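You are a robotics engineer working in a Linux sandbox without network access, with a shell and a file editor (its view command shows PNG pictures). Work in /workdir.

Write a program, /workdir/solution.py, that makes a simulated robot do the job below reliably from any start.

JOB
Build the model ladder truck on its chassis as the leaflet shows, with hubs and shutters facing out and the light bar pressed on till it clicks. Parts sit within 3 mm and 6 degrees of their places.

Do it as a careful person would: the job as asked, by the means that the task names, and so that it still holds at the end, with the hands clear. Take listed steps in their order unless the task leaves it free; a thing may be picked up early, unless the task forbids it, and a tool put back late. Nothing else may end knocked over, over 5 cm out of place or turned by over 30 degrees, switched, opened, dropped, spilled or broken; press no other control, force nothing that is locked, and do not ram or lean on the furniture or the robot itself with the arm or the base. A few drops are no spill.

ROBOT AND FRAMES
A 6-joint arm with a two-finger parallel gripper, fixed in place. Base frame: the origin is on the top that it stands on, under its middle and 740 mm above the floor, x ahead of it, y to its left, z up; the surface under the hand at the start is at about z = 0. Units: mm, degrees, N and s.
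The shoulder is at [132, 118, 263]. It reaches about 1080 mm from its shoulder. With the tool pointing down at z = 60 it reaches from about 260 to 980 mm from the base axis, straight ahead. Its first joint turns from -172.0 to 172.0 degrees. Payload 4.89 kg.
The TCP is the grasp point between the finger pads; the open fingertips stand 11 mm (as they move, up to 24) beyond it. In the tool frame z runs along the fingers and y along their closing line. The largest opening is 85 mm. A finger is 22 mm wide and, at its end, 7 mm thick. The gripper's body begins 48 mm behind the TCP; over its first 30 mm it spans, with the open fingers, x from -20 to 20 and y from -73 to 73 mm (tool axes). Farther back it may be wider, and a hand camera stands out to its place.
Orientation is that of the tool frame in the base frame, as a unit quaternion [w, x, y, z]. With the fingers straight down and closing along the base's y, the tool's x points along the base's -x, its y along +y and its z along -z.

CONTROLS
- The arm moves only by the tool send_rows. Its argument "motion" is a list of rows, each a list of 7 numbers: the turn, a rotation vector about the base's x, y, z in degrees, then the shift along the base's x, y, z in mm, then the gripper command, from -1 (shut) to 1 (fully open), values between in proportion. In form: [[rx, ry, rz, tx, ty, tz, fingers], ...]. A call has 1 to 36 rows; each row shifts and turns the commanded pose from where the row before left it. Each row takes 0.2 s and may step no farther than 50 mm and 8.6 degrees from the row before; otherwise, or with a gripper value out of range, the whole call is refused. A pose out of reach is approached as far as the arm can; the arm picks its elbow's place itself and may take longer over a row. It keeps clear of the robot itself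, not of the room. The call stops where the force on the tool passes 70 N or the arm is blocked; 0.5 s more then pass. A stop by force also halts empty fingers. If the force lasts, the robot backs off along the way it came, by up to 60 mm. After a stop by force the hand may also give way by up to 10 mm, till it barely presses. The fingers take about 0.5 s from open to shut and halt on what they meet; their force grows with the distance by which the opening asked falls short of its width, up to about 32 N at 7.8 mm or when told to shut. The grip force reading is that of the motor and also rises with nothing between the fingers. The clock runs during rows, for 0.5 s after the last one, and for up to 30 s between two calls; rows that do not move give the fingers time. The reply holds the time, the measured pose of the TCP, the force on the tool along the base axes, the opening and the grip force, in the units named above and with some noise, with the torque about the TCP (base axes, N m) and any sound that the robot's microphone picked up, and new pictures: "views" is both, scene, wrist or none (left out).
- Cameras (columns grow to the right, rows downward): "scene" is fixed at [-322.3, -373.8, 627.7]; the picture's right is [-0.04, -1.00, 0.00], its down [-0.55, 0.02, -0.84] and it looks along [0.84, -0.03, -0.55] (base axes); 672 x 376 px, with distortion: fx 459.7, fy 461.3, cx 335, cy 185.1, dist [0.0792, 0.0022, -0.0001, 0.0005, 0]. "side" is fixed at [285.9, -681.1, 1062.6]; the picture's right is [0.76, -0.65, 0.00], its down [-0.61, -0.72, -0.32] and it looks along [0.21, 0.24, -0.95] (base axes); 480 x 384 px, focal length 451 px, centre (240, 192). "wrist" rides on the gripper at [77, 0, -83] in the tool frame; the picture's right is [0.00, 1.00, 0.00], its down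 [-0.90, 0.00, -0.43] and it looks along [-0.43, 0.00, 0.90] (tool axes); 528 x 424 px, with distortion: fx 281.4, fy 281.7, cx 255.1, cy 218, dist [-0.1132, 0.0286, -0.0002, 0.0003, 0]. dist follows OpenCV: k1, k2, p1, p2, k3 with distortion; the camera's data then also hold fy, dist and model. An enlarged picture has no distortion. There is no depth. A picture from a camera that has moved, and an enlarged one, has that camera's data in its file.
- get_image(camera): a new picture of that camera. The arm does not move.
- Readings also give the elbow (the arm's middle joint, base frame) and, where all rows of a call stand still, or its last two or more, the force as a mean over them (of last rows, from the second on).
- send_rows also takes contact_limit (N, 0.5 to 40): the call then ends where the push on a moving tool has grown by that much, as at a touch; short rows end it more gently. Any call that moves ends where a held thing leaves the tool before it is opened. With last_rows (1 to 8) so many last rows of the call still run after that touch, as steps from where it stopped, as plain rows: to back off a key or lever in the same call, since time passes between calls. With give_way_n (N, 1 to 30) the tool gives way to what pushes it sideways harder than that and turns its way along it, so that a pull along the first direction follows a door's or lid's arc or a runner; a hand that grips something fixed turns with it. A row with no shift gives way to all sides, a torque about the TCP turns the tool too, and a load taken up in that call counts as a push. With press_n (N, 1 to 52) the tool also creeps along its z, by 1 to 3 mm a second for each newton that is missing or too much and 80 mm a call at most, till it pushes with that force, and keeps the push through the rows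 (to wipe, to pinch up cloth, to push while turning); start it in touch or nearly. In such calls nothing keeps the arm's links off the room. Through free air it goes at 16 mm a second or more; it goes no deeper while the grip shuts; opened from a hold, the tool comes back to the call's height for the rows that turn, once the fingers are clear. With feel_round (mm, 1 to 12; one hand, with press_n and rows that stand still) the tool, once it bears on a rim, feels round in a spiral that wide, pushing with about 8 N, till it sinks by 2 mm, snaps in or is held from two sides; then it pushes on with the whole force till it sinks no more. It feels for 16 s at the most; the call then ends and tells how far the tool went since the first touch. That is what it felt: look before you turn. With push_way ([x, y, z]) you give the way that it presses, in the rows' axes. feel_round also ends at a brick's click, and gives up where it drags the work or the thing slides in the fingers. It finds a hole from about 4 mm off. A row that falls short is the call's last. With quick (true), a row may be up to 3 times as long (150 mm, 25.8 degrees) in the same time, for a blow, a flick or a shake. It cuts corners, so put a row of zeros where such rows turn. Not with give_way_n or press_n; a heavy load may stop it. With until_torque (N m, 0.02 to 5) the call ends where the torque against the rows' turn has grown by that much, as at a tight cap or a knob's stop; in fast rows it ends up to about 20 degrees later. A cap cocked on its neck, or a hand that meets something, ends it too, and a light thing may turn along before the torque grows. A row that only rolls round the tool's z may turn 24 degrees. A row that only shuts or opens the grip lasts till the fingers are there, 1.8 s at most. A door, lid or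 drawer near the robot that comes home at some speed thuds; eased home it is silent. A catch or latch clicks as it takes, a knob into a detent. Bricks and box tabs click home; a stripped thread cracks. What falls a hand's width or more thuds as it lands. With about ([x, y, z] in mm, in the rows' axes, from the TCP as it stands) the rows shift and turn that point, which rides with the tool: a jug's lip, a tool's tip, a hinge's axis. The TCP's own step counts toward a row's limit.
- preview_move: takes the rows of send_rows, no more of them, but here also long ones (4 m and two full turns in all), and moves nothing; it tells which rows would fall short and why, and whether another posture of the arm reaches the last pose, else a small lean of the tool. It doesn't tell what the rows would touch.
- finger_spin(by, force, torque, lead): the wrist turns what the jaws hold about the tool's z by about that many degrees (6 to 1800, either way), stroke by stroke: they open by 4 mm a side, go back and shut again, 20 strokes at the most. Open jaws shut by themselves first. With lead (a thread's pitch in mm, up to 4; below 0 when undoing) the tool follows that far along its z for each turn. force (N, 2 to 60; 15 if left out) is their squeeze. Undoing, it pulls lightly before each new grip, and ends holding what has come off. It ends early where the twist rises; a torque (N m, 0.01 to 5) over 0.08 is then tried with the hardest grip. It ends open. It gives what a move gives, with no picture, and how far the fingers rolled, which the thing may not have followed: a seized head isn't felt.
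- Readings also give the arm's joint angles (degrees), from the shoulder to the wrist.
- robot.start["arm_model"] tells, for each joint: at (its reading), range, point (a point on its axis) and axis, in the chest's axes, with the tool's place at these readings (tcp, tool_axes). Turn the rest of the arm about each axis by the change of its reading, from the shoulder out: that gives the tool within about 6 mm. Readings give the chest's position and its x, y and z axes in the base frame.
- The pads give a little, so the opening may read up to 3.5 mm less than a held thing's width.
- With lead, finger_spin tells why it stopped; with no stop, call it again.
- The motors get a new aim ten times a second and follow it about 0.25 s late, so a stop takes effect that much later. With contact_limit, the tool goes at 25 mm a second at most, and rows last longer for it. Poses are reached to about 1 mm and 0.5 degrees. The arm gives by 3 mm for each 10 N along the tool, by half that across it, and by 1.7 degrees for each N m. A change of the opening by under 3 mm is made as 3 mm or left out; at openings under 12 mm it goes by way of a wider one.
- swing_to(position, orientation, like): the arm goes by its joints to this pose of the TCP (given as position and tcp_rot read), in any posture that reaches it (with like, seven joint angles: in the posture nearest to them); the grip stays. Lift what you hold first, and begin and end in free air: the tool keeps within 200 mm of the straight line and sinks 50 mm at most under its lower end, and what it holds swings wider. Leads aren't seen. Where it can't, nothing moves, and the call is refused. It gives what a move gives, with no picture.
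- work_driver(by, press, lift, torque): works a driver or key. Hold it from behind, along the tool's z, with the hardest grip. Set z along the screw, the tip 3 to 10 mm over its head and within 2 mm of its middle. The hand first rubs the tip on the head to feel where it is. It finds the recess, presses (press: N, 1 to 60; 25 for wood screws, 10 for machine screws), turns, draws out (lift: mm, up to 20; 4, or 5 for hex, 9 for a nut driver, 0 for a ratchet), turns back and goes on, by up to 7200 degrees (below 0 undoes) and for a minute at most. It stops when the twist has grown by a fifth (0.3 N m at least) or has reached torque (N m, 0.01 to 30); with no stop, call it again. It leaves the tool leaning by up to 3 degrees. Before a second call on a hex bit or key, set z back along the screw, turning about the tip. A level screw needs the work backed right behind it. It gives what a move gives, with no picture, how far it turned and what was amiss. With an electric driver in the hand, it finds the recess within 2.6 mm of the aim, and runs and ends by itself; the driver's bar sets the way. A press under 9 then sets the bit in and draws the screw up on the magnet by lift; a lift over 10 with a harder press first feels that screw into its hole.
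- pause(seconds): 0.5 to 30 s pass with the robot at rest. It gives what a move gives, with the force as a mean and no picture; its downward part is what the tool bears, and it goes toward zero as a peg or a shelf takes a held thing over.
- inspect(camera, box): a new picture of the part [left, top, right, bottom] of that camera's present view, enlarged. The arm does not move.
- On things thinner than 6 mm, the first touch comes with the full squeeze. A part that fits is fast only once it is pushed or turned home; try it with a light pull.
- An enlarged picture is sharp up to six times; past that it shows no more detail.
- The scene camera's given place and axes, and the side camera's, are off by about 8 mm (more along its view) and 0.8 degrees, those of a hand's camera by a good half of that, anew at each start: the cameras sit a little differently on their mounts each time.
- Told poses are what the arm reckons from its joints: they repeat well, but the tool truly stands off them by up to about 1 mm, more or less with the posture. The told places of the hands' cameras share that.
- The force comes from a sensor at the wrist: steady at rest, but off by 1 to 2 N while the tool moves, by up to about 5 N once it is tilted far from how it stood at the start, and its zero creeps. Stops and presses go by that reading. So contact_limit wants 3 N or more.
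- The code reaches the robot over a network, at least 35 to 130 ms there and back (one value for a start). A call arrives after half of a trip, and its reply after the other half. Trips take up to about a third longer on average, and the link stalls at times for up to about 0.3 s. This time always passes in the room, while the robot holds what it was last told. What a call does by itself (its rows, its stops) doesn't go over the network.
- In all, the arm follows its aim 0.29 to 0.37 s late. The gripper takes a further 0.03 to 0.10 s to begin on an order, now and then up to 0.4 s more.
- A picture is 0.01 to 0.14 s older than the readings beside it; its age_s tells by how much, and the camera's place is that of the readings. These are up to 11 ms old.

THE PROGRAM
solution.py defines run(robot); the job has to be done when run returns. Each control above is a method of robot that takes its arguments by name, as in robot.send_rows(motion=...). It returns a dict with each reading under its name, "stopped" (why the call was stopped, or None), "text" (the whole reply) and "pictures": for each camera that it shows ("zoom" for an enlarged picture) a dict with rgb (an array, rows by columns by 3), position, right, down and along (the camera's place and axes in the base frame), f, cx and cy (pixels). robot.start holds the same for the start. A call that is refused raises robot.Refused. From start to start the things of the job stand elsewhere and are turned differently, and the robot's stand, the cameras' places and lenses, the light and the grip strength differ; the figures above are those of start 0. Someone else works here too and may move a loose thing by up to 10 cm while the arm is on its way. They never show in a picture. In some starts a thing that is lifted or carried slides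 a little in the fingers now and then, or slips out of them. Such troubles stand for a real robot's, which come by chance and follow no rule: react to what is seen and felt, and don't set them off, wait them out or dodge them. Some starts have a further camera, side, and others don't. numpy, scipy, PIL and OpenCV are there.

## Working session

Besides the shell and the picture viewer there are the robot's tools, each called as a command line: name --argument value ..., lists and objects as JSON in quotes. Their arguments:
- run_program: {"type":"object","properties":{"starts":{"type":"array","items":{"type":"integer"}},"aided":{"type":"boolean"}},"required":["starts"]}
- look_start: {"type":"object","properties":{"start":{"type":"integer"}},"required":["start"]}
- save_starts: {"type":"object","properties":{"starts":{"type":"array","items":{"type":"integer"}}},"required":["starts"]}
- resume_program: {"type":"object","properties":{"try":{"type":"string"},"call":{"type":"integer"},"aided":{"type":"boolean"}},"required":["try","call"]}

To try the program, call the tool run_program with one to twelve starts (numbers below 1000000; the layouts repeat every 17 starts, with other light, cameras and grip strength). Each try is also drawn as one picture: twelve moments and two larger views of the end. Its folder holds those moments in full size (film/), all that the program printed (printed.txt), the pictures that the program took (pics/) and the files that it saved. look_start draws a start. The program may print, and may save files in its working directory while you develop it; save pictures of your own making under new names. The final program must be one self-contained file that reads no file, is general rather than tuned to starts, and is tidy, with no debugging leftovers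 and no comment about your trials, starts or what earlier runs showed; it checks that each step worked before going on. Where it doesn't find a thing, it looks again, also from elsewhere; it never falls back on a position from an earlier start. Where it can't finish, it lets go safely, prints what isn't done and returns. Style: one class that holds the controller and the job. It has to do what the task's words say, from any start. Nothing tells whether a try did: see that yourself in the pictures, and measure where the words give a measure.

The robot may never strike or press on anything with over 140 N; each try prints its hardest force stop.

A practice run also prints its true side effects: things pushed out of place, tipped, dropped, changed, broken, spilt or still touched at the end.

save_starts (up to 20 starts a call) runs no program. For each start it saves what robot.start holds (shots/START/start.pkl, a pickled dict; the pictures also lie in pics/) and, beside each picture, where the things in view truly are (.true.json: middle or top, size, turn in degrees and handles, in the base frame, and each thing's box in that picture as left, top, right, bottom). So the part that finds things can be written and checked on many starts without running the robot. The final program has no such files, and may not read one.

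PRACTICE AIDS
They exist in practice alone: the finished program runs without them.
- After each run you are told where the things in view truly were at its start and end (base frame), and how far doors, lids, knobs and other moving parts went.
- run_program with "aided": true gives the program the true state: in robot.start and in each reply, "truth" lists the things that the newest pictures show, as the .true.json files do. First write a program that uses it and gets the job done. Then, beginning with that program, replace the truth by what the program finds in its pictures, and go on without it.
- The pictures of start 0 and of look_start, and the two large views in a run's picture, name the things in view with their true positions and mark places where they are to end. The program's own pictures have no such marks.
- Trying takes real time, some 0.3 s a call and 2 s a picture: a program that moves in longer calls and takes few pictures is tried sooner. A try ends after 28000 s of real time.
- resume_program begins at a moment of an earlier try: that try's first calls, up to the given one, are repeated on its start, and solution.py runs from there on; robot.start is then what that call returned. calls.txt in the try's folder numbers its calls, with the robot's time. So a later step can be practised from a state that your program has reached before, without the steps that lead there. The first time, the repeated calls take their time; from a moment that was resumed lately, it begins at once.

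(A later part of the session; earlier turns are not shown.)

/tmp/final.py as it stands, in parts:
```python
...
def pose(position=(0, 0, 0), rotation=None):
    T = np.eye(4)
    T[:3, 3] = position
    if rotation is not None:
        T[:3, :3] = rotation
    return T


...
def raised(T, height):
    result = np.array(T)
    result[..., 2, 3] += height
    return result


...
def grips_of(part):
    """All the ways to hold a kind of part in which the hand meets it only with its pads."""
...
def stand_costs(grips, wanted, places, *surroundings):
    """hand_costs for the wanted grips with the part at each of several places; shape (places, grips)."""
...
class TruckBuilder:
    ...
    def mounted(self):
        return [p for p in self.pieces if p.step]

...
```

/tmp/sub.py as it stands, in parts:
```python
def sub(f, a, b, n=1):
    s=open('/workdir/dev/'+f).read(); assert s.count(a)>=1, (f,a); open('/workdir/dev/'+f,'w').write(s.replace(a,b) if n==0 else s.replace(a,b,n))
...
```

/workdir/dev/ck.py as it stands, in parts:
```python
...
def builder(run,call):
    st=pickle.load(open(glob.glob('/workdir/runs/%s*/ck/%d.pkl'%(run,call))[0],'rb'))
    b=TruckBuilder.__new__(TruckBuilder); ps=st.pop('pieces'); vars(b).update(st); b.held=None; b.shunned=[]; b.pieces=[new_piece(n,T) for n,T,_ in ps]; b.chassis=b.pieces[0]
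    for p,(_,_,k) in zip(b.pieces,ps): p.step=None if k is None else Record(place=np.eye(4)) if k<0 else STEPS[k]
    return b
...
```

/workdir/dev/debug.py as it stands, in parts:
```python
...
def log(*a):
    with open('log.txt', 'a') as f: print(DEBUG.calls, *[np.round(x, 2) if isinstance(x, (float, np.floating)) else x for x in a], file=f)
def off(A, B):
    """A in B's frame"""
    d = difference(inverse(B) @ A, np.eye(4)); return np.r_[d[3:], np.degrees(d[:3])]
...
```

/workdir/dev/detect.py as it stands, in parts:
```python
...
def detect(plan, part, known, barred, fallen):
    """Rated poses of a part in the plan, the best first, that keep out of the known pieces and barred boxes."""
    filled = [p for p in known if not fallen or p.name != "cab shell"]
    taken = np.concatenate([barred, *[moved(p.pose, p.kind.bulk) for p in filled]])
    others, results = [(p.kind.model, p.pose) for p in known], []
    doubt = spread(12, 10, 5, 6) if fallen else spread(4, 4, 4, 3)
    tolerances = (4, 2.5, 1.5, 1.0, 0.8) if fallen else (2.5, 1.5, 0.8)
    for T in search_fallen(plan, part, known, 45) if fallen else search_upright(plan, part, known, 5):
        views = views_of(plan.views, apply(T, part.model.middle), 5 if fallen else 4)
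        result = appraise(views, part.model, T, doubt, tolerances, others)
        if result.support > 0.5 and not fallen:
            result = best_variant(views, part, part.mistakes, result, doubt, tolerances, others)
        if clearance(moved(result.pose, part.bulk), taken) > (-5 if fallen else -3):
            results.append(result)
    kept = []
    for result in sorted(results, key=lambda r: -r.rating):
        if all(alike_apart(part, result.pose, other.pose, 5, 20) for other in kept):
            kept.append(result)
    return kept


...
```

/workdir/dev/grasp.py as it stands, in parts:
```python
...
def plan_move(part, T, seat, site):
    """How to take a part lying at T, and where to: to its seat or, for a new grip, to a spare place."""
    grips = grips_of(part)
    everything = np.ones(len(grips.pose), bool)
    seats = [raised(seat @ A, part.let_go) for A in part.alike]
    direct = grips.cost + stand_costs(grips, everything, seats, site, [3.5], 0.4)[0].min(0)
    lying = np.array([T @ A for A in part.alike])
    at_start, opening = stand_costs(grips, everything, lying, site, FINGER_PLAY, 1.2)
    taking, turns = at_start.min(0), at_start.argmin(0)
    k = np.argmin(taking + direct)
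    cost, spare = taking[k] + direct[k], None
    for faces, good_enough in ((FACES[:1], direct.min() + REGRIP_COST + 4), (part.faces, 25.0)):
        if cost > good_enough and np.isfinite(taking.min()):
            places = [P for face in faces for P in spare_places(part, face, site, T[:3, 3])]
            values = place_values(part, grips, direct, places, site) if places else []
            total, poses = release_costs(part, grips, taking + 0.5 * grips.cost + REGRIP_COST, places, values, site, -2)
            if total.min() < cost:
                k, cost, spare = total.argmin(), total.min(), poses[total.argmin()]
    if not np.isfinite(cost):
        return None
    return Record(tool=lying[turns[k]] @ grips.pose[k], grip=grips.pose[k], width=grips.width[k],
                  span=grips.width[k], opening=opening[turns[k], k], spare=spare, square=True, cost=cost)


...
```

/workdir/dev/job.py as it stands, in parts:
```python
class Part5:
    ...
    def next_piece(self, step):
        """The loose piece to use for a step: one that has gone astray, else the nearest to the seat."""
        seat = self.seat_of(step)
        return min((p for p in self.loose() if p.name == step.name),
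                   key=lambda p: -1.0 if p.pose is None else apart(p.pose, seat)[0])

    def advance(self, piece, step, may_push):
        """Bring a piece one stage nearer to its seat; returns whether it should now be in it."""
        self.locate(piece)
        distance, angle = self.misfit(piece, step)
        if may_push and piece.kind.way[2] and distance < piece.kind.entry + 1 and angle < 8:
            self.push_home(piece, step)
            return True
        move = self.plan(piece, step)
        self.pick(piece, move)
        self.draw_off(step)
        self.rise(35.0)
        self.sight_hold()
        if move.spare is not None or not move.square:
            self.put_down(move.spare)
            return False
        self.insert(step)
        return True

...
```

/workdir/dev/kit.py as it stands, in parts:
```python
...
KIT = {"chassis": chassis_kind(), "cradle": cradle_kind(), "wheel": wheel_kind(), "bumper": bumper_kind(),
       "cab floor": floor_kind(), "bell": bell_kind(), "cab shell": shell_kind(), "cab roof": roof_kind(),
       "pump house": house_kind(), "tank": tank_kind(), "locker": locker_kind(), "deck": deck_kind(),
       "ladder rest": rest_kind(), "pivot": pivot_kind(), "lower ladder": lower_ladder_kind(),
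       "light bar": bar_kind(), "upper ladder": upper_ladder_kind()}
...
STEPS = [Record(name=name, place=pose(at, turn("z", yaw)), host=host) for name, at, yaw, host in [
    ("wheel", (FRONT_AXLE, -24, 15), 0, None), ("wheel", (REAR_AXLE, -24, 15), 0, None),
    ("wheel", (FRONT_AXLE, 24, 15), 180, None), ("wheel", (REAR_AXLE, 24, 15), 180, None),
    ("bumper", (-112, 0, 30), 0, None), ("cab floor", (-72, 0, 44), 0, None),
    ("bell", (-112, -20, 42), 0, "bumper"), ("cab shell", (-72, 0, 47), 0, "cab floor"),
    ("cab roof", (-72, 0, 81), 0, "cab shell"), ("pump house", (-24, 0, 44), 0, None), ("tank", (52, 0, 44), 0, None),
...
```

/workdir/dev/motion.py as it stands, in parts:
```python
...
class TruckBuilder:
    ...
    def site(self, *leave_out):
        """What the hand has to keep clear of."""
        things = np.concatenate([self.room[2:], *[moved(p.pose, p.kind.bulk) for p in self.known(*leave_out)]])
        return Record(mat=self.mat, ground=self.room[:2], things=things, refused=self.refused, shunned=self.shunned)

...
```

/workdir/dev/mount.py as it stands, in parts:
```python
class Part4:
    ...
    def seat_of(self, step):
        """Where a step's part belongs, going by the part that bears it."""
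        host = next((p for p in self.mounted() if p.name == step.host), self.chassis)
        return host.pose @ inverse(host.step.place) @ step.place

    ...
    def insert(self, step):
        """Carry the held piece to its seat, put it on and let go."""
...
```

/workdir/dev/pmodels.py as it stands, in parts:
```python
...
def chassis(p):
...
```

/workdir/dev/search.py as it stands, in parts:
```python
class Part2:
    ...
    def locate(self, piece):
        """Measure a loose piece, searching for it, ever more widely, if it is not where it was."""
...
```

run_program --starts '[102,103,104,105,106,107,108,109,110]' --aided true

```text
start 102: the program ran to its end; ended at 1276 s after 871 calls; force stops 0; side effects: none; picture: runs/028_start102/film.png
truly, at the start (base frame, mm): model truck chassis middle [590.0, -358.0, 34.0], turned -45.0 degrees; model wheel middle [450.0, -364.0, 23.0], turned -45.0 degrees; model wheel middle [494.0, -408.0, 23.0], turned -45.0 degrees; model wheel middle [538.0, -452.0, 23.0], turned -45.0 degrees; model wheel middle [582.0, -496.0, 23.0], turned -45.0 degrees; silver bumper middle [367.0, -85.0, 18.0], turned -142.0 degrees; cab floor middle [467.0, -180.0, 24.0], turned 180.0 degrees; red cab shell middle [385.0, -260.0, 28.0], turned -62.0 degrees; white cab roof middle [227.0, -309.0, 18.0], turned -110.0 degrees; silver pump house middle [195.0, -228.0, 30.0], turned 103.0 degrees; blue water tank middle [791.0, -503.0, 26.0], turned -45.0 degrees; red side locker middle [750.0, -544.0, 23.0], turned -45.0 degrees; red side locker middle [668.0, -575.0, 23.0], turned 62.0 degrees; silver top deck middle [714.0, -715.0, 17.0], turned 100.0 degrees; yellow ladder pivot middle [533.0, -604.0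, 24.0], turned -31.0 degrees; black ladder rest middle [337.0, -106.0, 22.0], turned 40.0 degrees
truly, at the end (base frame, mm): model truck chassis middle [590.0, -358.0, 34.0], turned -45.0 degrees; model wheel middle [522.0, -324.0, 37.0], turned -45.0 degrees; model wheel middle [556.0, -290.0, 37.0], turned 135.0 degrees; model wheel middle [610.0, -411.0, 37.0], turned 135.0 degrees; model wheel middle [643.0, -378.0, 37.0], turned -45.0 degrees; silver bumper middle [511.0, -278.0, 48.0], turned -46.0 degrees; cab floor middle [539.0, -307.0, 68.0], turned -45.0 degrees; red cab shell middle [539.0, -307.0, 75.0], turned -45.0 degrees; white cab roof middle [539.0, -307.0, 99.0], turned -46.0 degrees; silver pump house middle [573.0, -341.0, 74.0], turned 135.0 degrees; blue water tank middle [627.0, -395.0, 70.0], turned -45.0 degrees; red side locker middle [611.0, -411.0, 67.0], turned -45.0 degrees; red side locker middle [643.0, -379.0, 67.0], turned 135.0 degrees; silver top deck middle [627.0, -395.0, 89.0], turned -44.0 degrees; yellow ladder pivot middle [650.0, -418.0, 105.0], turned -45.0 degrees; black ladder rest middle [573.0, -341.0, 102.0], turned -45.0 degrees
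The truck is built.

start 103: the program ran to its end; ended at 1247 s after 869 calls; force stops 0; side effects: none; picture: runs/028_start103/film.png
truly, at the start (base frame, mm): model truck chassis middle [590.0, -358.0, 34.0], turned -45.0 degrees; model wheel middle [450.0, -364.0, 23.0], turned -45.0 degrees; model wheel middle [494.0, -408.0, 23.0], turned -45.0 degrees; model wheel middle [538.0, -452.0, 23.0], turned -45.0 degrees; model wheel middle [582.0, -496.0, 23.0], turned -45.0 degrees; silver bumper middle [447.0, -215.0, 18.0], turned -23.0 degrees; cab floor middle [409.0, -93.0, 24.0], turned -95.0 degrees; red cab shell middle [271.0, -155.0, 28.0], turned -153.0 degrees; white cab roof middle [336.0, -231.0, 18.0], turned 115.0 degrees; silver pump house middle [409.0, -287.0, 30.0], turned -45.0 degrees; blue water tank middle [848.0, -508.0, 26.0], turned -9.0 degrees; red side locker middle [784.0, -586.0, 23.0], turned -33.0 degrees; red side locker middle [712.0, -508.0, 23.0], turned 41.0 degrees; silver top deck middle [667.0, -627.0, 17.0], turned -45.0 degrees; yellow ladder pivot middle [559.0, -623.0, 24.0], turned -4.0 degrees; black ladder rest middle [347.0, -321.0, 22.0], turned -42.0 degrees
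truly, at the end (base frame, mm): model truck chassis middle [590.0, -358.0, 34.0], turned -45.0 degrees; model wheel middle [522.0, -324.0, 37.0], turned -45.0 degrees; model wheel middle [556.0, -290.0, 37.0], turned 135.0 degrees; model wheel middle [610.0, -412.0, 37.0], turned 135.0 degrees; model wheel middle [643.0, -378.0, 37.0], turned -45.0 degrees; silver bumper middle [510.0, -279.0, 48.0], turned -45.0 degrees; cab floor middle [539.0, -307.0, 68.0], turned -45.0 degrees; red cab shell middle [539.0, -308.0, 75.0], turned -45.0 degrees; white cab roof middle [539.0, -307.0, 99.0], turned -45.0 degrees; silver pump house middle [572.0, -341.0, 74.0], turned 135.0 degrees; blue water tank middle [627.0, -395.0, 70.0], turned -45.0 degrees; red side locker middle [611.0, -410.0, 67.0], turned -45.0 degrees; red side locker middle [642.0, -379.0, 67.0], turned 135.0 degrees; silver top deck middle [627.0, -394.0, 89.0], turned -45.0 degrees; yellow ladder pivot middle [649.0, -417.0, 105.0], turned -45.0 degrees; black ladder rest middle [572.0, -341.0, 102.0], turned 135.0 degrees
The truck is built.

start 104: the program ran to its end; ended at 1716 s after 1130 calls; force stops 0; side effects: none; picture: runs/028_start104/film.png
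truly, at the start (base frame, mm): model truck chassis middle [590.0, -428.0, 34.0], turned -45.0 degrees; model wheel middle [450.0, -435.0, 23.0], turned -45.0 degrees; model wheel middle [494.0, -479.0, 23.0], turned -45.0 degrees; model wheel middle [538.0, -522.0, 23.0], turned -45.0 degrees; model wheel middle [582.0, -566.0, 23.0], turned -45.0 degrees; silver bumper middle [276.0, -219.0, 18.0], turned -19.0 degrees; cab floor middle [430.0, -257.0, 24.0], turned 89.0 degrees; red cab shell middle [347.0, -329.0, 28.0], turned -166.0 degrees; white cab roof middle [209.0, -337.0, 18.0], turned -132.0 degrees; silver pump house middle [278.0, -391.0, 30.0], turned 59.0 degrees; blue water tank middle [836.0, -659.0, 26.0], turned -139.0 degrees; red side locker middle [750.0, -614.0, 23.0], turned -45.0 degrees; red side locker middle [716.0, -648.0, 23.0], turned -45.0 degrees; silver top deck middle [667.0, -698.0, 17.0], turned -45.0 degrees; yellow ladder pivot middle [507.0, -674.0, 24.0], turned 172.0 degrees; black ladder rest middle [323.0, -445.0, 22.0], turned 1.0 degrees
truly, at the end (base frame, mm): model truck chassis middle [590.0, -428.0, 34.0], turned -45.0 degrees; model wheel middle [522.0, -394.0, 37.0], turned -45.0 degrees; model wheel middle [556.0, -361.0, 37.0], turned 135.0 degrees; model wheel middle [610.0, -482.0, 37.0], turned 135.0 degrees; model wheel middle [643.0, -449.0, 37.0], turned -45.0 degrees; silver bumper middle [511.0, -349.0, 48.0], turned -44.0 degrees; cab floor middle [539.0, -378.0, 68.0], turned -45.0 degrees; red cab shell middle [540.0, -377.0, 75.0], turned -45.0 degrees; white cab roof middle [540.0, -377.0, 99.0], turned -45.0 degrees; silver pump house middle [573.0, -412.0, 74.0], turned 135.0 degrees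; blue water tank middle [627.0, -465.0, 70.0], turned 135.0 degrees; red side locker middle [376.0, -358.0, 23.0], turned -45.0 degrees; red side locker middle [390.0, -287.0, 23.0], turned -45.0 degrees; silver top deck middle [667.0, -698.0, 17.0], turned -45.0 degrees; yellow ladder pivot middle [507.0, -674.0, 24.0], turned 172.0 degrees; black ladder rest middle [323.0, -445.0, 22.0], turned 1.0 degrees
At the cab roof: the cab roof has slipped out of the fingers.
At the tank: the tank has slipped out of the fingers.
Stopped: the locker could not be mounted.
Not mounted: locker, locker, deck, ladder rest, pivot, lower ladder, light bar, upper ladder.

start 105: the program ran to its end; ended at 1492 s after 1095 calls; force stops 0; side effects: none; picture: runs/028_start105/film.png
truly, at the start (base frame, mm): model truck chassis middle [590.0, -429.0, 34.0], turned -45.0 degrees; model wheel middle [450.0, -435.0, 23.0], turned -45.0 degrees; model wheel middle [494.0, -479.0, 23.0], turned -45.0 degrees; model wheel middle [538.0, -522.0, 23.0], turned -45.0 degrees; model wheel middle [582.0, -566.0, 23.0], turned -45.0 degrees; silver bumper middle [419.0, -266.0, 18.0], turned -137.0 degrees; cab floor middle [470.0, -176.0, 22.0], turned -74.0 degrees; red cab shell middle [192.0, -352.0, 28.0], turned 49.0 degrees; white cab roof middle [251.0, -288.0, 18.0], turned 64.0 degrees; silver pump house middle [378.0, -139.0, 30.0], turned 135.0 degrees; blue water tank middle [791.0, -574.0, 26.0], turned -45.0 degrees; red side locker middle [827.0, -655.0, 23.0], turned -131.0 degrees; red side locker middle [716.0, -648.0, 23.0], turned -45.0 degrees; silver top deck middle [708.0, -783.0, 17.0], turned 176.0 degrees; yellow ladder pivot middle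 [648.0, -692.0, 24.0], turned 165.0 degrees; black ladder rest middle [494.0, -663.0, 22.0], turned -136.0 degrees
truly, at the end (base frame, mm): model truck chassis middle [590.0, -429.0, 34.0], turned -45.0 degrees; model wheel middle [522.0, -394.0, 37.0], turned -45.0 degrees; model wheel middle [556.0, -361.0, 37.0], turned -45.0 degrees; model wheel middle [610.0, -482.0, 37.0], turned 135.0 degrees; model wheel middle [643.0, -449.0, 37.0], turned -45.0 degrees; silver bumper middle [511.0, -349.0, 48.0], turned -45.0 degrees; cab floor middle [539.0, -378.0, 68.0], turned -46.0 degrees; red cab shell middle [539.0, -378.0, 75.0], turned -46.0 degrees; white cab roof middle [538.0, -378.0, 99.0], turned -46.0 degrees; silver pump house middle [573.0, -412.0, 74.0], turned 134.0 degrees; blue water tank middle [626.0, -465.0, 70.0], turned -45.0 degrees; red side locker middle [611.0, -481.0, 67.0], turned -45.0 degrees; red side locker middle [642.0, -449.0, 67.0], turned 135.0 degrees; silver top deck middle [626.0, -466.0, 89.0], turned -45.0 degrees; yellow ladder pivot middle [648.0, -488.0, 105.0], turned 135.0 degrees; black ladder rest middle [572.0, -412.0, 102.0], turned 134.0 degrees
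At the wheel: the wheel has slipped out of the fingers.
At the cab floor: the cab floor has slipped out of the fingers.
At the tank: the tank is not where it was.
At the tank: the hand met something 10 mm before its goal.
At the tank: the hand met something 4 mm before its goal.
The truck is built.

start 106: the program ran to its end; ended at 1232 s after 925 calls; force stops 0; side effects: none; picture: runs/028_start106/film.png
truly, at the start (base frame, mm): model truck chassis middle [590.0, -358.0, 34.0], turned -45.0 degrees; model wheel middle [450.0, -364.0, 23.0], turned -45.0 degrees; model wheel middle [494.0, -408.0, 23.0], turned -45.0 degrees; model wheel middle [538.0, -452.0, 23.0], turned -45.0 degrees; model wheel middle [582.0, -496.0, 23.0], turned -45.0 degrees; silver bumper middle [368.0, -70.0, 18.0], turned 160.0 degrees; cab floor middle [446.0, -100.0, 24.0], turned -14.0 degrees; red cab shell middle [349.0, -228.0, 28.0], turned -45.0 degrees; white cab roof middle [194.0, -274.0, 18.0], turned 55.0 degrees; silver pump house middle [385.0, -375.0, 30.0], turned 135.0 degrees; blue water tank middle [804.0, -537.0, 26.0], turned -48.0 degrees; red side locker middle [833.0, -499.0, 23.0], turned -47.0 degrees; red side locker middle [768.0, -642.0, 23.0], turned -51.0 degrees; silver top deck middle [671.0, -722.0, 17.0], turned -71.0 degrees; yellow ladder pivot middle [308.0, -419.0, 24.0], turned -37.0 degrees; black ladder rest middle [346.0, -302.0, 22.0], turned -140.0 degrees
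truly, at the end (base frame, mm): model truck chassis middle [590.0, -358.0, 34.0], turned -45.0 degrees; model wheel middle [522.0, -324.0, 37.0], turned -45.0 degrees; model wheel middle [556.0, -290.0, 37.0], turned 135.0 degrees; model wheel middle [609.0, -412.0, 37.0], turned 135.0 degrees; model wheel middle [643.0, -378.0, 37.0], turned -45.0 degrees; silver bumper middle [511.0, -278.0, 48.0], turned -46.0 degrees; cab floor middle [539.0, -307.0, 68.0], turned -45.0 degrees; red cab shell middle [539.0, -308.0, 75.0], turned -45.0 degrees; white cab roof middle [539.0, -307.0, 99.0], turned -45.0 degrees; silver pump house middle [573.0, -341.0, 74.0], turned 135.0 degrees; blue water tank middle [627.0, -395.0, 70.0], turned -45.0 degrees; red side locker middle [642.0, -379.0, 67.0], turned 135.0 degrees; red side locker middle [611.0, -410.0, 67.0], turned -45.0 degrees; silver top deck middle [627.0, -395.0, 89.0], turned -45.0 degrees; yellow ladder pivot middle [649.0, -418.0, 105.0], turned -45.0 degrees; black ladder rest middle [573.0, -341.0, 102.0], turned 135.0 degrees
At the lower ladder: the lower ladder is not where it was.
The truck is built.

start 107: the program ran to its end; ended at 1425 s after 991 calls; force stops 0; side effects: none; picture: runs/028_start107/film.png
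truly, at the start (base frame, mm): model truck chassis middle [590.0, -428.0, 34.0], turned -45.0 degrees; model wheel middle [450.0, -435.0, 23.0], turned -45.0 degrees; model wheel middle [494.0, -479.0, 23.0], turned -45.0 degrees; model wheel middle [538.0, -522.0, 23.0], turned -45.0 degrees; model wheel middle [582.0, -566.0, 23.0], turned -45.0 degrees; silver bumper middle [366.0, -434.0, 18.0], turned 8.0 degrees; cab floor middle [380.0, -180.0, 24.0], turned 173.0 degrees; red cab shell middle [393.0, -321.0, 28.0], turned -10.0 degrees; white cab roof middle [217.0, -357.0, 18.0], turned -29.0 degrees; silver pump house middle [472.0, -269.0, 30.0], turned -103.0 degrees; blue water tank middle [878.0, -590.0, 25.0], turned -179.0 degrees; red side locker middle [750.0, -614.0, 23.0], turned -45.0 degrees; red side locker middle [746.0, -672.0, 23.0], turned -30.0 degrees; silver top deck middle [675.0, -781.0, 17.0], turned 165.0 degrees; yellow ladder pivot middle [529.0, -653.0, 24.0], turned 155.0 degrees; black ladder rest middle [340.0, -491.0, 22.0], turned -32.0 degrees
truly, at the end (base frame, mm): model truck chassis middle [590.0, -428.0, 34.0], turned -45.0 degrees; model wheel middle [522.0, -395.0, 37.0], turned -45.0 degrees; model wheel middle [556.0, -361.0, 37.0], turned 135.0 degrees; model wheel middle [610.0, -482.0, 37.0], turned 135.0 degrees; model wheel middle [644.0, -448.0, 37.0], turned -45.0 degrees; silver bumper middle [511.0, -349.0, 48.0], turned -45.0 degrees; cab floor middle [539.0, -378.0, 68.0], turned -45.0 degrees; red cab shell middle [539.0, -378.0, 75.0], turned -45.0 degrees; white cab roof middle [539.0, -378.0, 99.0], turned -44.0 degrees; silver pump house middle [573.0, -412.0, 74.0], turned -45.0 degrees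; blue water tank middle [627.0, -466.0, 70.0], turned -45.0 degrees; red side locker middle [642.0, -449.0, 67.0], turned 135.0 degrees; red side locker middle [611.0, -481.0, 67.0], turned -45.0 degrees; silver top deck middle [627.0, -466.0, 89.0], turned -44.0 degrees; yellow ladder pivot middle [649.0, -488.0, 105.0], turned -44.0 degrees; black ladder rest middle [572.0, -412.0, 102.0], turned 136.0 degrees
At the light bar: the light bar has slipped out of the fingers.
The truck is built.

start 108: the program ran to its end; ended at 1523 s after 1043 calls; force stops 0; side effects: none; picture: runs/028_start108/film.png
truly, at the start (base frame, mm): model truck chassis middle [770.0, 114.0, 34.0], turned 0.0 degrees; model wheel middle [676.0, 11.0, 23.0], turned 0.0 degrees; model wheel middle [738.0, 11.0, 23.0], turned 0.0 degrees; model wheel middle [800.0, 11.0, 23.0], turned 0.0 degrees; model wheel middle [862.0, 11.0, 23.0], turned 0.0 degrees; silver bumper middle [502.0, 207.0, 16.0], turned 34.0 degrees; cab floor middle [420.0, -54.0, 24.0], turned -180.0 degrees; red cab shell middle [526.0, 28.0, 28.0], turned -64.0 degrees; white cab roof middle [379.0, 112.0, 16.0], turned 75.0 degrees; silver pump house middle [463.0, 122.0, 30.0], turned 118.0 degrees; blue water tank middle [1080.0, 196.0, 26.0], turned 119.0 degrees; red side locker middle [944.0, 114.0, 23.0], turned -89.0 degrees; red side locker middle [1101.0, 42.0, 23.0], turned -3.0 degrees; silver top deck middle [1015.0, -22.0, 17.0], turned 0.0 degrees; yellow ladder pivot middle [993.0, -118.0, 24.0], turned -135.0 degrees; black ladder rest middle [564.0, -129.0, 22.0], turned -126.0 degrees
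truly, at the end (base frame, mm): model truck chassis middle [770.0, 114.0, 34.0], turned 0.0 degrees; model wheel middle [698.0, 90.0, 37.0], turned 0.0 degrees; model wheel middle [698.0, 138.0, 37.0], turned 180.0 degrees; model wheel middle [822.0, 90.0, 37.0], turned 180.0 degrees; model wheel middle [822.0, 137.0, 37.0], turned 0.0 degrees; silver bumper middle [658.0, 114.0, 48.0], turned 0.0 degrees; cab floor middle [698.0, 114.0, 68.0], turned 0.0 degrees; red cab shell middle [698.0, 114.0, 75.0], turned 0.0 degrees; white cab roof middle [698.0, 113.0, 99.0], turned 0.0 degrees; silver pump house middle [746.0, 114.0, 74.0], turned 0.0 degrees; blue water tank middle [822.0, 114.0, 70.0], turned 0.0 degrees; red side locker middle [822.0, 136.0, 67.0], turned -180.0 degrees; red side locker middle [822.0, 91.0, 67.0], turned 0.0 degrees; silver top deck middle [822.0, 114.0, 89.0], turned 0.0 degrees; yellow ladder pivot middle [854.0, 114.0, 105.0], turned 0.0 degrees; black ladder rest middle [746.0, 114.0, 102.0], turned 179.0 degrees
At the cab roof: the cab roof has slipped out of the fingers.
At the tank: the tank has slipped out of the fingers.
At the tank: the tank has slipped out of the fingers.
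The truck is built.

start 109: the program ran to its end; ended at 1650 s after 1204 calls; force stops 0; side effects: none; picture: runs/028_start109/film.png
truly, at the start (base frame, mm): model truck chassis middle [660.0, -429.0, 34.0], turned -45.0 degrees; model wheel middle [521.0, -435.0, 23.0], turned -45.0 degrees; model wheel middle [565.0, -479.0, 23.0], turned -45.0 degrees; model wheel middle [609.0, -522.0, 23.0], turned -45.0 degrees; model wheel middle [653.0, -566.0, 23.0], turned -45.0 degrees; silver bumper middle [483.0, -346.0, 18.0], turned 98.0 degrees; cab floor middle [486.0, -232.0, 24.0], turned -45.0 degrees; red cab shell middle [420.0, -298.0, 28.0], turned -45.0 degrees; white cab roof middle [393.0, -467.0, 18.0], turned 88.0 degrees; silver pump house middle [353.0, -207.0, 30.0], turned 61.0 degrees; blue water tank middle [908.0, -611.0, 26.0], turned -41.0 degrees; red side locker middle [821.0, -614.0, 23.0], turned -45.0 degrees; red side locker middle [826.0, -723.0, 23.0], turned 48.0 degrees; silver top deck middle [718.0, -697.0, 17.0], turned -137.0 degrees; yellow ladder pivot middle [604.0, -663.0, 24.0], turned -71.0 degrees; black ladder rest middle [284.0, -349.0, 22.0], turned -61.0 degrees
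truly, at the end (base frame, mm): model truck chassis middle [660.0, -429.0, 34.0], turned -45.0 degrees; model wheel middle [593.0, -395.0, 37.0], turned -45.0 degrees; model wheel middle [626.0, -361.0, 37.0], turned 135.0 degrees; model wheel middle [680.0, -482.0, 37.0], turned 135.0 degrees; model wheel middle [714.0, -448.0, 37.0], turned -45.0 degrees; silver bumper middle [581.0, -349.0, 48.0], turned -44.0 degrees; cab floor middle [609.0, -377.0, 68.0], turned -45.0 degrees; red cab shell middle [609.0, -378.0, 75.0], turned -45.0 degrees; white cab roof middle [609.0, -377.0, 99.0], turned -45.0 degrees; silver pump house middle [643.0, -412.0, 74.0], turned 135.0 degrees; blue water tank middle [697.0, -465.0, 70.0], turned -45.0 degrees; red side locker middle [713.0, -450.0, 67.0], turned 135.0 degrees; red side locker middle [681.0, -482.0, 67.0], turned -45.0 degrees; silver top deck middle [698.0, -465.0, 89.0], turned -45.0 degrees; yellow ladder pivot middle [604.0, -663.0, 24.0], turned -71.0 degrees; black ladder rest middle [284.0, -349.0, 22.0], turned -61.0 degrees
At the locker: the locker has slipped out of the fingers.
At the locker: the locker has slipped out of the fingers.
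At the deck: the deck has slipped out of the fingers.
Stopped: the deck is not to be found.
Not mounted: deck, ladder rest, pivot, lower ladder, light bar, upper ladder.

start 110: the program ran to its end; ended at 1232 s after 882 calls; force stops 0; side effects: none; picture: runs/028_start110/film.png
truly, at the start (base frame, mm): model truck chassis middle [519.0, -358.0, 34.0], turned -45.0 degrees; model wheel middle [380.0, -364.0, 23.0], turned -45.0 degrees; model wheel middle [424.0, -408.0, 23.0], turned -45.0 degrees; model wheel middle [467.0, -452.0, 23.0], turned -45.0 degrees; model wheel middle [511.0, -496.0, 23.0], turned -45.0 degrees; silver bumper middle [405.0, -210.0, 18.0], turned -45.0 degrees; cab floor middle [313.0, -257.0, 24.0], turned 100.0 degrees; red cab shell middle [181.0, -294.0, 28.0], turned 26.0 degrees; white cab roof middle [247.0, -354.0, 18.0], turned 131.0 degrees; silver pump house middle [243.0, -79.0, 28.0], turned 44.0 degrees; blue water tank middle [664.0, -491.0, 26.0], turned 22.0 degrees; red side locker middle [767.0, -588.0, 23.0], turned -145.0 degrees; red side locker middle [591.0, -543.0, 23.0], turned 137.0 degrees; silver top deck middle [596.0, -627.0, 17.0], turned -45.0 degrees; yellow ladder pivot middle [550.0, -706.0, 24.0], turned 69.0 degrees; black ladder rest middle [245.0, -152.0, 22.0], turned -48.0 degrees
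truly, at the end (base frame, mm): model truck chassis middle [519.0, -358.0, 34.0], turned -45.0 degrees; model wheel middle [452.0, -323.0, 37.0], turned -45.0 degrees; model wheel middle [485.0, -290.0, 37.0], turned 135.0 degrees; model wheel middle [539.0, -411.0, 37.0], turned 135.0 degrees; model wheel middle [573.0, -378.0, 37.0], turned -45.0 degrees; silver bumper middle [440.0, -278.0, 48.0], turned -45.0 degrees; cab floor middle [468.0, -307.0, 68.0], turned -44.0 degrees; red cab shell middle [468.0, -307.0, 75.0], turned -44.0 degrees; white cab roof middle [468.0, -307.0, 99.0], turned -44.0 degrees; silver pump house middle [502.0, -341.0, 74.0], turned 135.0 degrees; blue water tank middle [556.0, -395.0, 70.0], turned 135.0 degrees; red side locker middle [540.0, -410.0, 67.0], turned -45.0 degrees; red side locker middle [572.0, -379.0, 67.0], turned 135.0 degrees; silver top deck middle [556.0, -394.0, 89.0], turned -45.0 degrees; yellow ladder pivot middle [579.0, -417.0, 105.0], turned 136.0 degrees; black ladder rest middle [501.0, -341.0, 102.0], turned 135.0 degrees
The truck is built.
```

```bash
cd /workdir; awk '/===== locker/{f=1} f' runs/028_start104/log.txt | cut -c1-165 | grep -v "  hold\|truck s\|shut\| pick " | head -40
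```

```text
643 ===== locker
670 search locker False [0.8  0.6  0.53 0.51] [245.26  63.46   0.69  -0.     0.01   1.  ]
676 examine locker r0.66 s0.76 c0.87 n659 lead 240 [ 0.34 -0.18 -0.25  0.33 -0.07 -0.04]
676 plan w13+17 tip [ 1.97 -0.12  6.53] dir [ 0.26  0.   -0.97] lean 15 cost 3.08  SNATCH
698 put down locker 0 0.78 [ 0.1 -0.1 -0.5]
706 examine locker r0.66 s0.77 c0.85 n753 lead 290 [-0.07 -0.34 -0.15 -0.79  0.01 -0.08]
706 plan w13+17 tip [ 1.97 -0.13  6.53] dir [ 0.26 -0.   -0.97] lean 15 cost 3.08  SNATCH
728 put down locker 0 -0.03 [ 0.3  0.1 -0.2]
739 examine locker r0.72 s0.77 c0.94 n777 lead 51 [ 0.04 -0.09 -0.02  0.3  -0.04 -0.04]
739 plan w13+17 tip [-0.03 -0.13  4.91] dir [-0.  0. -1.] lean 0 cost 2.62  SNATCH
761 put down locker 0 0.02 [-0.4  0.5  0.3]
772 examine locker r0.73 s0.77 c0.94 n777 lead 48 [-0.22  0.09  0.07  0.37 -0.03 -0.06]
772 plan w13+17 tip [-0.03 -0.13  4.91] dir [-0. -0. -1.] lean 0 cost 2.62  SNATCH
794 put down locker 0 -0.02 [0.  0.2 0.3]
805 examine locker r0.72 s0.77 c0.93 n933 lead 65 [-0.16  0.08  0.06  0.7   0.05  0.09]
805 plan w13+17 tip [ 0.03 -0.13  4.92] dir [ 0.  0. -1.] lean 0 cost 2.62  SNATCH
827 put down locker 0 0.03 [ 0.   0.2 -0.6]
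838 examine locker r0.72 s0.77 c0.93 n775 lead 50 [-0.03  0.17  0.26  0.31 -0.02 -0.11]
838 plan w13+17 tip [ 0.02 -0.13  4.91] dir [-0. -0. -1.] lean 0 cost 2.62  SNATCH
860 put down locker 0 0.11 [0.4 0.  0.6]
872 examine locker r0.71 s0.77 c0.93 n931 lead 66 [ 0.09  0.32  0.04  0.59 -0.   -0.  ]
872 plan w13+17 tip [ 0.02 -0.13  4.92] dir [-0.  0. -1.] lean 0 cost 2.62  SNATCH
894 put down locker 0 0.06 [0.6 0.2 0.6]
905 examine locker r0.72 s0.77 c0.94 n775 lead 45 [-0.12  0.11 -0.08  0.29  0.02 -0.01]
905 plan w13+17 tip [-0.02 -0.13  4.91] dir [ 0. -0. -1.] lean 0 cost 2.62  SNATCH
927 put down locker 0 0.44 [0.4 0.1 0. ]
938 examine locker r0.71 s0.76 c0.93 n935 lead 53 [-0.01 -0.06 -0.05  0.58  0.03 -0.01]
938 plan w13+17 tip [ 0.02 -0.13  4.92] dir [ 0. -0. -1.] lean 0 cost 2.62  SNATCH
960 put down locker 0 0.37 [ 0.1 -0.3 -0.1]
972 examine locker r0.71 s0.77 c0.92 n933 lead 63 [ 0.1  -0.03  0.06  0.67 -0.01  0.01]
972 plan w13+17 tip [-0.02 -0.12  4.92] dir [-0.  0. -1.] lean 0 cost 2.62  SNATCH
994 put down locker 0 0.34 [0.1 0.3 0.1]
1005 examine locker r0.70 s0.76 c0.92 n929 lead 50 [-0.53  0.03  0.03  0.58  0.07  0.06]
1005 plan w13+17 tip [-0.02 -0.13  4.92] dir [ 0.  0. -1.] lean 0 cost 2.62  SNATCH
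1027 put down locker 0 0.33 [ 0.1  0.5 -0.5]
1038 examine locker r0.71 s0.76 c0.94 n932 lead 47 [-0.07  0.24  0.12  0.62  0.01  0.12]
1038 plan w13+17 tip [-0.02 -0.12  4.92] dir [-0.  0. -1.] lean 0 cost 2.62  SNATCH
1060 put down locker 0 0.04 [0.  0.9 0.9]
1071 examine locker r0.71 s0.77 c0.93 n943 lead 63 [-0.16  0.19  0.15  0.64  0.02 -0.04]
1071 plan w13+17 tip [ 0.02 -0.13  4.92] dir [ 0. -0. -1.] lean 0 cost 2.62  SNATCH
```

```bash
cd /workdir && awk '/===== deck/{f=1} f' runs/028_start109/log.txt | cut -c1-165 | grep -v "File\|~~~\|\^\^" | head -30; grep "final wheel\|check wheel" runs/028_start105/log.txt | cut -c1-120
```

```text
798 ===== deck
804 examine deck r0.67 s0.69 c0.97 n424 lead 31 [ 0.05  0.29  0.22 -0.57  0.33  0.14]
807 examine deck r0.69 s0.72 c0.97 n628 lead 45 [ 0.06  0.41 -0.01 -0.29  0.21  0.06]
807 plan w58+26 tip [-16.51  -0.     3.49] dir [-0.5  -0.   -0.87] lean 30 cost 13.69  SNATCH
811 pick deck r0.57 s0.61 c0.94 n237 [-0.02  0.01  0.14  0.    0.04  0.01]
818   shut 63.7 5.3 of 58.0 at [-1.65 -0.43 -3.06 -0.15 -0.13 -0.25] [0.4 1.4 6. ]
821   hold r0.09 s0.11 c0.81 n181 [-0.08  0.1  -0.04] [0.06 0.   0.01] 60.5
821   slid 10.0 from s0.11 n181 to r0.15 s0.19 c0.82 n177 [-2.13  0.2   0.49] [-0.03 11.15  0.71]
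826   hold r0.06 s0.07 c0.89 n181 [-1.61 -0.14  0.58] [-0.2   9.9   0.69] 60.5
826   slid 1.2 from s0.07 n181 to r0.17 s0.19 c0.90 n176 [-0.54 -0.05  4.87] [0.11 0.13 0.17]
831 put down deck 0 4.41 [ 0.5 -0.3  1.2]
842 examine deck r0.74 s0.77 c0.96 n646 lead 20 [-1.19  1.29  0.4   0.1   0.08 11.92]
845 examine deck r0.74 s0.78 c0.96 n862 lead 24 [-1.16  1.36  0.36  0.21  0.12 11.92]
845 plan w58+14 tip [0.  0.  2.8] dir [ 0.  0. -1.] lean 0 cost 1.84  
849 pick deck r0.70 s0.71 c0.99 n184 [ 0.13 -0.17 -0.05 -0.   -0.02 -0.01]
855   shut 58.0 5.3 of 58.0 at [ 0.25 -0.17 -0.36  0.01 -0.13 -0.3 ] [0.3 0.3 0.5]
857   hold r0.70 s0.75 c0.93 n155 [ 0.11  0.04 -0.19] [ 0.01 -0.13  0.27] 58.0
860   hold r0.76 s0.77 c0.98 n156 [-0.09 -0.08  0.19] [-0.01 -0.06 -0.03] 58.0
860   truck s0.71 n340 [ 0.04 -0.14  0.01 -0.08 -0.01 -0.13]
863    stopped: stopped in row 3: the held thing left the tool; the commanded pose is now the measured one
863 TROUBLE the deck has slipped out of the fingers
892 search deck True [0.34 0.13] [-24.98 -60.8   23.92  -0.02   0.97  -0.24]
955 search deck True [0.57 0.57 0.56] [49.25 86.1  98.16  0.03  0.58 -0.82]
964 examine deck r0.27 s0.30 c0.89 n610 lead 4 [   0.61   -0.07   14.2  -169.54    1.52   -2.42]
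968 examine deck r0.31 s0.35 c0.88 n704 lead 12 [  0.59  -0.1    0.53  -2.01  -0.04 178.94]
977 examine deck r0.29 s0.33 c0.88 n551 lead 3 [ -1.19  -1.57   5.38 -11.     1.53  -1.04]
981 examine deck r0.31 s0.35 c0.88 n703 lead 1 [-0.5  -0.01  0.79 -0.72  1.2  -0.97]
990 examine deck r0.40 s0.44 c0.91 n478 lead 1 [ 2.12  2.05  8.47  1.79 -0.13 -0.39]
994 examine deck r0.34 s0.39 c0.86 n655 lead 0 [  2.07   1.97   8.54   0.63  -3.35 179.19]
1057 search deck True [0.5  0.5  0.49 0.49] [-71.1  139.82  61.4    0.38   0.91  -0.16]
127 check wheel r0.66 s0.68 c0.98 n261 lead 56 [ 0.06  0.62 -0.73  0.38  0.06  0.13]
170 check wheel r0.67 s0.68 c0.98 n280 lead 59 [-0.11  0.35 -0.22  0.62 -0.06  0.18]
262 check wheel r0.63 s0.68 c0.92 n280 lead 31 [ 0.02  0.05 -0.27  0.03 -0.04 -0.13]
302 check wheel r0.63 s0.67 c0.93 n284 lead 38 [ 0.1   0.15 -0.26  0.02 -0.08  0.12]
1093 final wheel r0.43 s0.65 c0.66 n94 [-0.04  0.12  0.02  0.13 -0.02 -0.1 ] [-0.04  0.12  0.02]
1093 final wheel r0.42 s0.66 c0.63 n95 [ 0.37  0.1   0.07  0.08  0.07 -0.05] [0.37 0.1  0.07]
1093 final wheel r0.50 s0.60 c0.83 n83 [ 0.3  -0.1  -0.1   0.21  0.06 -0.14] [ 0.3 -0.1 -0.1]
1093 final wheel r0.46 s0.59 c0.78 n144 [-0.09  0.31 -0.49  0.42 -0.01  0.02] [-0.09  0.31 -0.49]
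```

```bash
cd /workdir && awk '$1>=575 && $1<=643' runs/028_start104/log.txt | cut -c1-150 | grep -v "  hold\|truck s\|shut\| pick " | tail -14; python - <<'E'
import sys; sys.path.insert(0,'dev')
from ck import *
b=builder('028_start104',643)
for p in b.mounted()[5:]: print(p.name, off(p.pose,b.chassis.pose@p.step.place))
step=STEPS[11]; part=KIT['locker']; g=grips_of(part); site=b.site()
for least in (0.4,0.0,-0.5,-1):
    c=g.cost+stand_costs(g,np.ones(len(g.pose),bool),[raised(b.seat_of(step),4.0)],site,[3.5],least)[0].min(0)
    print(least,np.isfinite(c).sum(),c.min())
E
grep -n -A10 "^def tank_kind" dev/kit.py
```

```text
575 examine tank r0.77 s0.81 c0.96 n799 lead 35 [ -0.59  -0.04  28.49   0.04 179.93  -0.41]
575 plan w30+22 tip [ 3.24  0.   12.21] dir [ 0.59  0.   -0.8 ] lean 15 cost 5.28  SNATCH
589   slid 1.2 from s0.56 n97 to r0.72 s0.72 c1.00 n97 [ 1.63  0.13 -0.15] [ 0.21 -0.21  0.05]
598 put down tank 76 0.5 [-0.3 -0.5  1.1]
609 examine tank r0.74 s0.80 c0.92 n646 lead 29 [  -0.05    0.41    0.17    0.06    0.27 -179.97]
612 examine tank r0.75 s0.81 c0.93 n848 lead 37 [ 0.    0.36  0.23  0.13 -0.03  0.02]
612 plan w30+14 tip [0. 0. 8.] dir [ 0.  0. -1.] lean 0 cost 0.79  
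635   touch, short 0.42 [ 0.5 -0.1 -0.1] [ 0.01 -0.02 -0.42 -0.16 -0.45 -0.15]
636   pushed, short 0.52 [0.4 0.3 0. ] [ 0.01 -0.02 -0.52  0.14 -0.33 -0.15]
636   centre [0.02 0.01]
643 check tank r0.79 s0.82 c0.97 n358 lead inf [ 0.15  0.63  0.36  0.95 -0.36 -0.12]
643 ===== locker
bumper [-0.3   0.33  0.03  0.   -0.   -0.14]
cab floor [ 0.19  0.1  -0.08  0.   -0.01  0.3 ]
bell [ 0.13  0.04  0.02  0.   -0.   -0.13]
cab shell [-0.45  0.11  0.12  0.01 -0.01  0.43]
cab roof [ 0.06  0.81  0.15  0.02 -0.01  0.17]
pump house [-0.5  -0.31 -0.09  0.01 -0.    0.09]
tank [ 0.04  0.3   0.11  0.   -0.01  0.03]
0.4 0 inf
0.0 15 4.358398666483031
-0.5 15 4.358398666483031
-1 60 4.358398666483031
134:def tank_kind():
135-    body = (58, 15, (0, 28))
136-    model = shape(box(*body, BLUE, 0.3), *[peg(35 * k, 0, 28, BLUE, chamfer=1.1) for k in SIDES])
137-    return kind(model, [body, *[((32.5 * k, 37.5 * k), 2.5, (28, 34)) for k in SIDES]],
138-                [("y", *body), ("z", *body)], about("z", 180), squeeze=3.8)
139-
140-
141-def locker_kind():
142-    body = (58, 6.7, (0, 28))
143-    shutters = [box((x - 18, x + 18), (-6.9, -6.7), (2, 26), SILVER) for x in (-38, 0, 38)]
144-    handles = [box((x - 5.6, x + 5.6), (-7.0, -6.9), (4.5, 6.2), BLACK) for x in (-38, 0, 38)]
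```

```bash
cd /workdir && python - <<'E'
import sys; sys.path.insert(0,'dev')
from sub import *
sub('grasp.py','''    direct = grips.cost + stand_costs(grips, everything, seats, site, [3.5], 0.4)[0].min(0)
''','''    for least in (0.4, -0.6):
        direct = grips.cost + stand_costs(grips, everything, seats, site, [3.5], least)[0].min(0)
        if np.isfinite(direct.min()):
            break
''')
sub('detect.py','(-5 if fallen else -3)','(-6.8 if fallen else -3)')
sub('job.py','''        self.locate(piece)
        distance, angle''','''        seat = self.seat_of(step)
        if piece.pose is None and piece.fallen and np.linalg.norm((piece.last_seen - seat[:3, 3])[:2]) < 70:
            piece.pose = seat
        self.locate(piece)
        distance, angle''')
E
python dev/show.py 260 1 runs/028_start105/fits/0262_check_wheel.jpg; grep -n "last_seen\|\.fallen" dev/motion.py dev/search.py dev/handle.py dev/mount.py dev/job.py | cut -c1-150
```

```text
dev/motion.py:18:                  width=None, sure=True, fallen=False, clicked=False, last_seen=None, guesses=[])
dev/search.py:85:            for piece in (p for p in missing if p.pose is None and (fallen or not p.fallen)):
dev/search.py:92:                    piece.pose, piece.fallen = piece.guesses.pop(0), fallen
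dev/search.py:99:            piece.last_seen, piece.fallen, self.held = self.tool[:3, 3] + 20 * self.tool[:3, 2], True, None
dev/search.py:101:            piece.last_seen = middle_of(piece)
dev/search.py:110:        doubt, tolerances = spread(10 if piece.fallen else 4, 5, 4, 3), (3, 2, 1.2, 0.8, 0.5, 0.35)
dev/search.py:111:        variants, seen = part.mistakes + part.tumbles * piece.fallen, None
dev/search.py:115:            if len(views) > 1 + piece.fallen:
dev/search.py:127:        if seen.rating < (0.5 if piece.fallen else 0.42):
dev/search.py:140:            if search == "near" and piece.last_seen is not None:
dev/search.py:141:                self.search_near(piece.last_seen)
dev/handle.py:72:        piece.fallen = piece.fallen or not move.square
dev/handle.py:124:        piece.fallen = True
dev/job.py:48:        if piece.pose is None and piece.fallen and np.linalg.norm((piece.last_seen - seat[:3, 3])[:2]) < 70:
```

View /tmp/m.png

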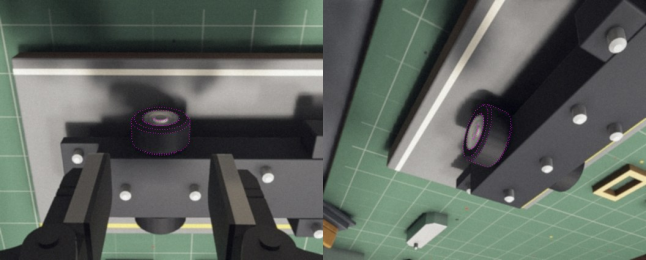

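```bash
cd /workdir && python - <<'E'
import glob,re,collections
c=collections.Counter()
for d in sorted(glob.glob('runs/02[5-8]*')):
    L=open(d+'/log.txt').read().splitlines()
    for k,l in enumerate(L):
        if 'TROUBLE' in l and 'slipped' in l:
            j=max(i for i in range(k) if ' shut ' in L[i]); n=int(l.split()[0])-int(L[j].split()[0])
            holds=sum('  hold' in x for x in L[j:k]); row=re.search(r'row (\d+)',L[k-1])
            print(d[5:],l.split('TROUBLE the ')[1].split(' has')[0],'+%d'%n,'holds',holds,'row',row and row[1],end=' | ')
E
```

```text
025_start6 tank +1 holds 0 row 6 | 026_start0 wheel +1 holds 0 row 5 | 026_start1 cab roof +4 holds 1 row 10 | 026_start1 cab roof +5 holds 1 row 32 | 026_start8 bumper +1 holds 0 row 6 | 026_start8 tank +4 holds 1 row 6 | 027_start0 cab roof +4 holds 1 row 8 | 027_start13 locker +4 holds 1 row 11 | 027_start13 locker +1 holds 0 row 6 | 027_start13 locker +1 holds 0 row 6 | 027_start13 deck +4 holds 1 row 9 | 027_start14 locker +4 holds 1 row 15 | 028_start104 cab roof +4 holds 1 row 15 | 028_start104 tank +5 holds 1 row 9 | 028_start105 wheel +4 holds 1 row 4 | 028_start105 cab floor +7 holds 2 row 9 | 028_start107 light bar +4 holds 1 row 10 | 028_start108 cab roof +1 holds 0 row 6 | 028_start108 tank +1 holds 0 row 6 | 028_start108 tank +10 holds 2 row 3 | 028_start109 locker +1 holds 0 row 6 | 028_start109 locker +6 holds 1 row 4 | 028_start109 deck +8 holds 2 row 3 | 
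```

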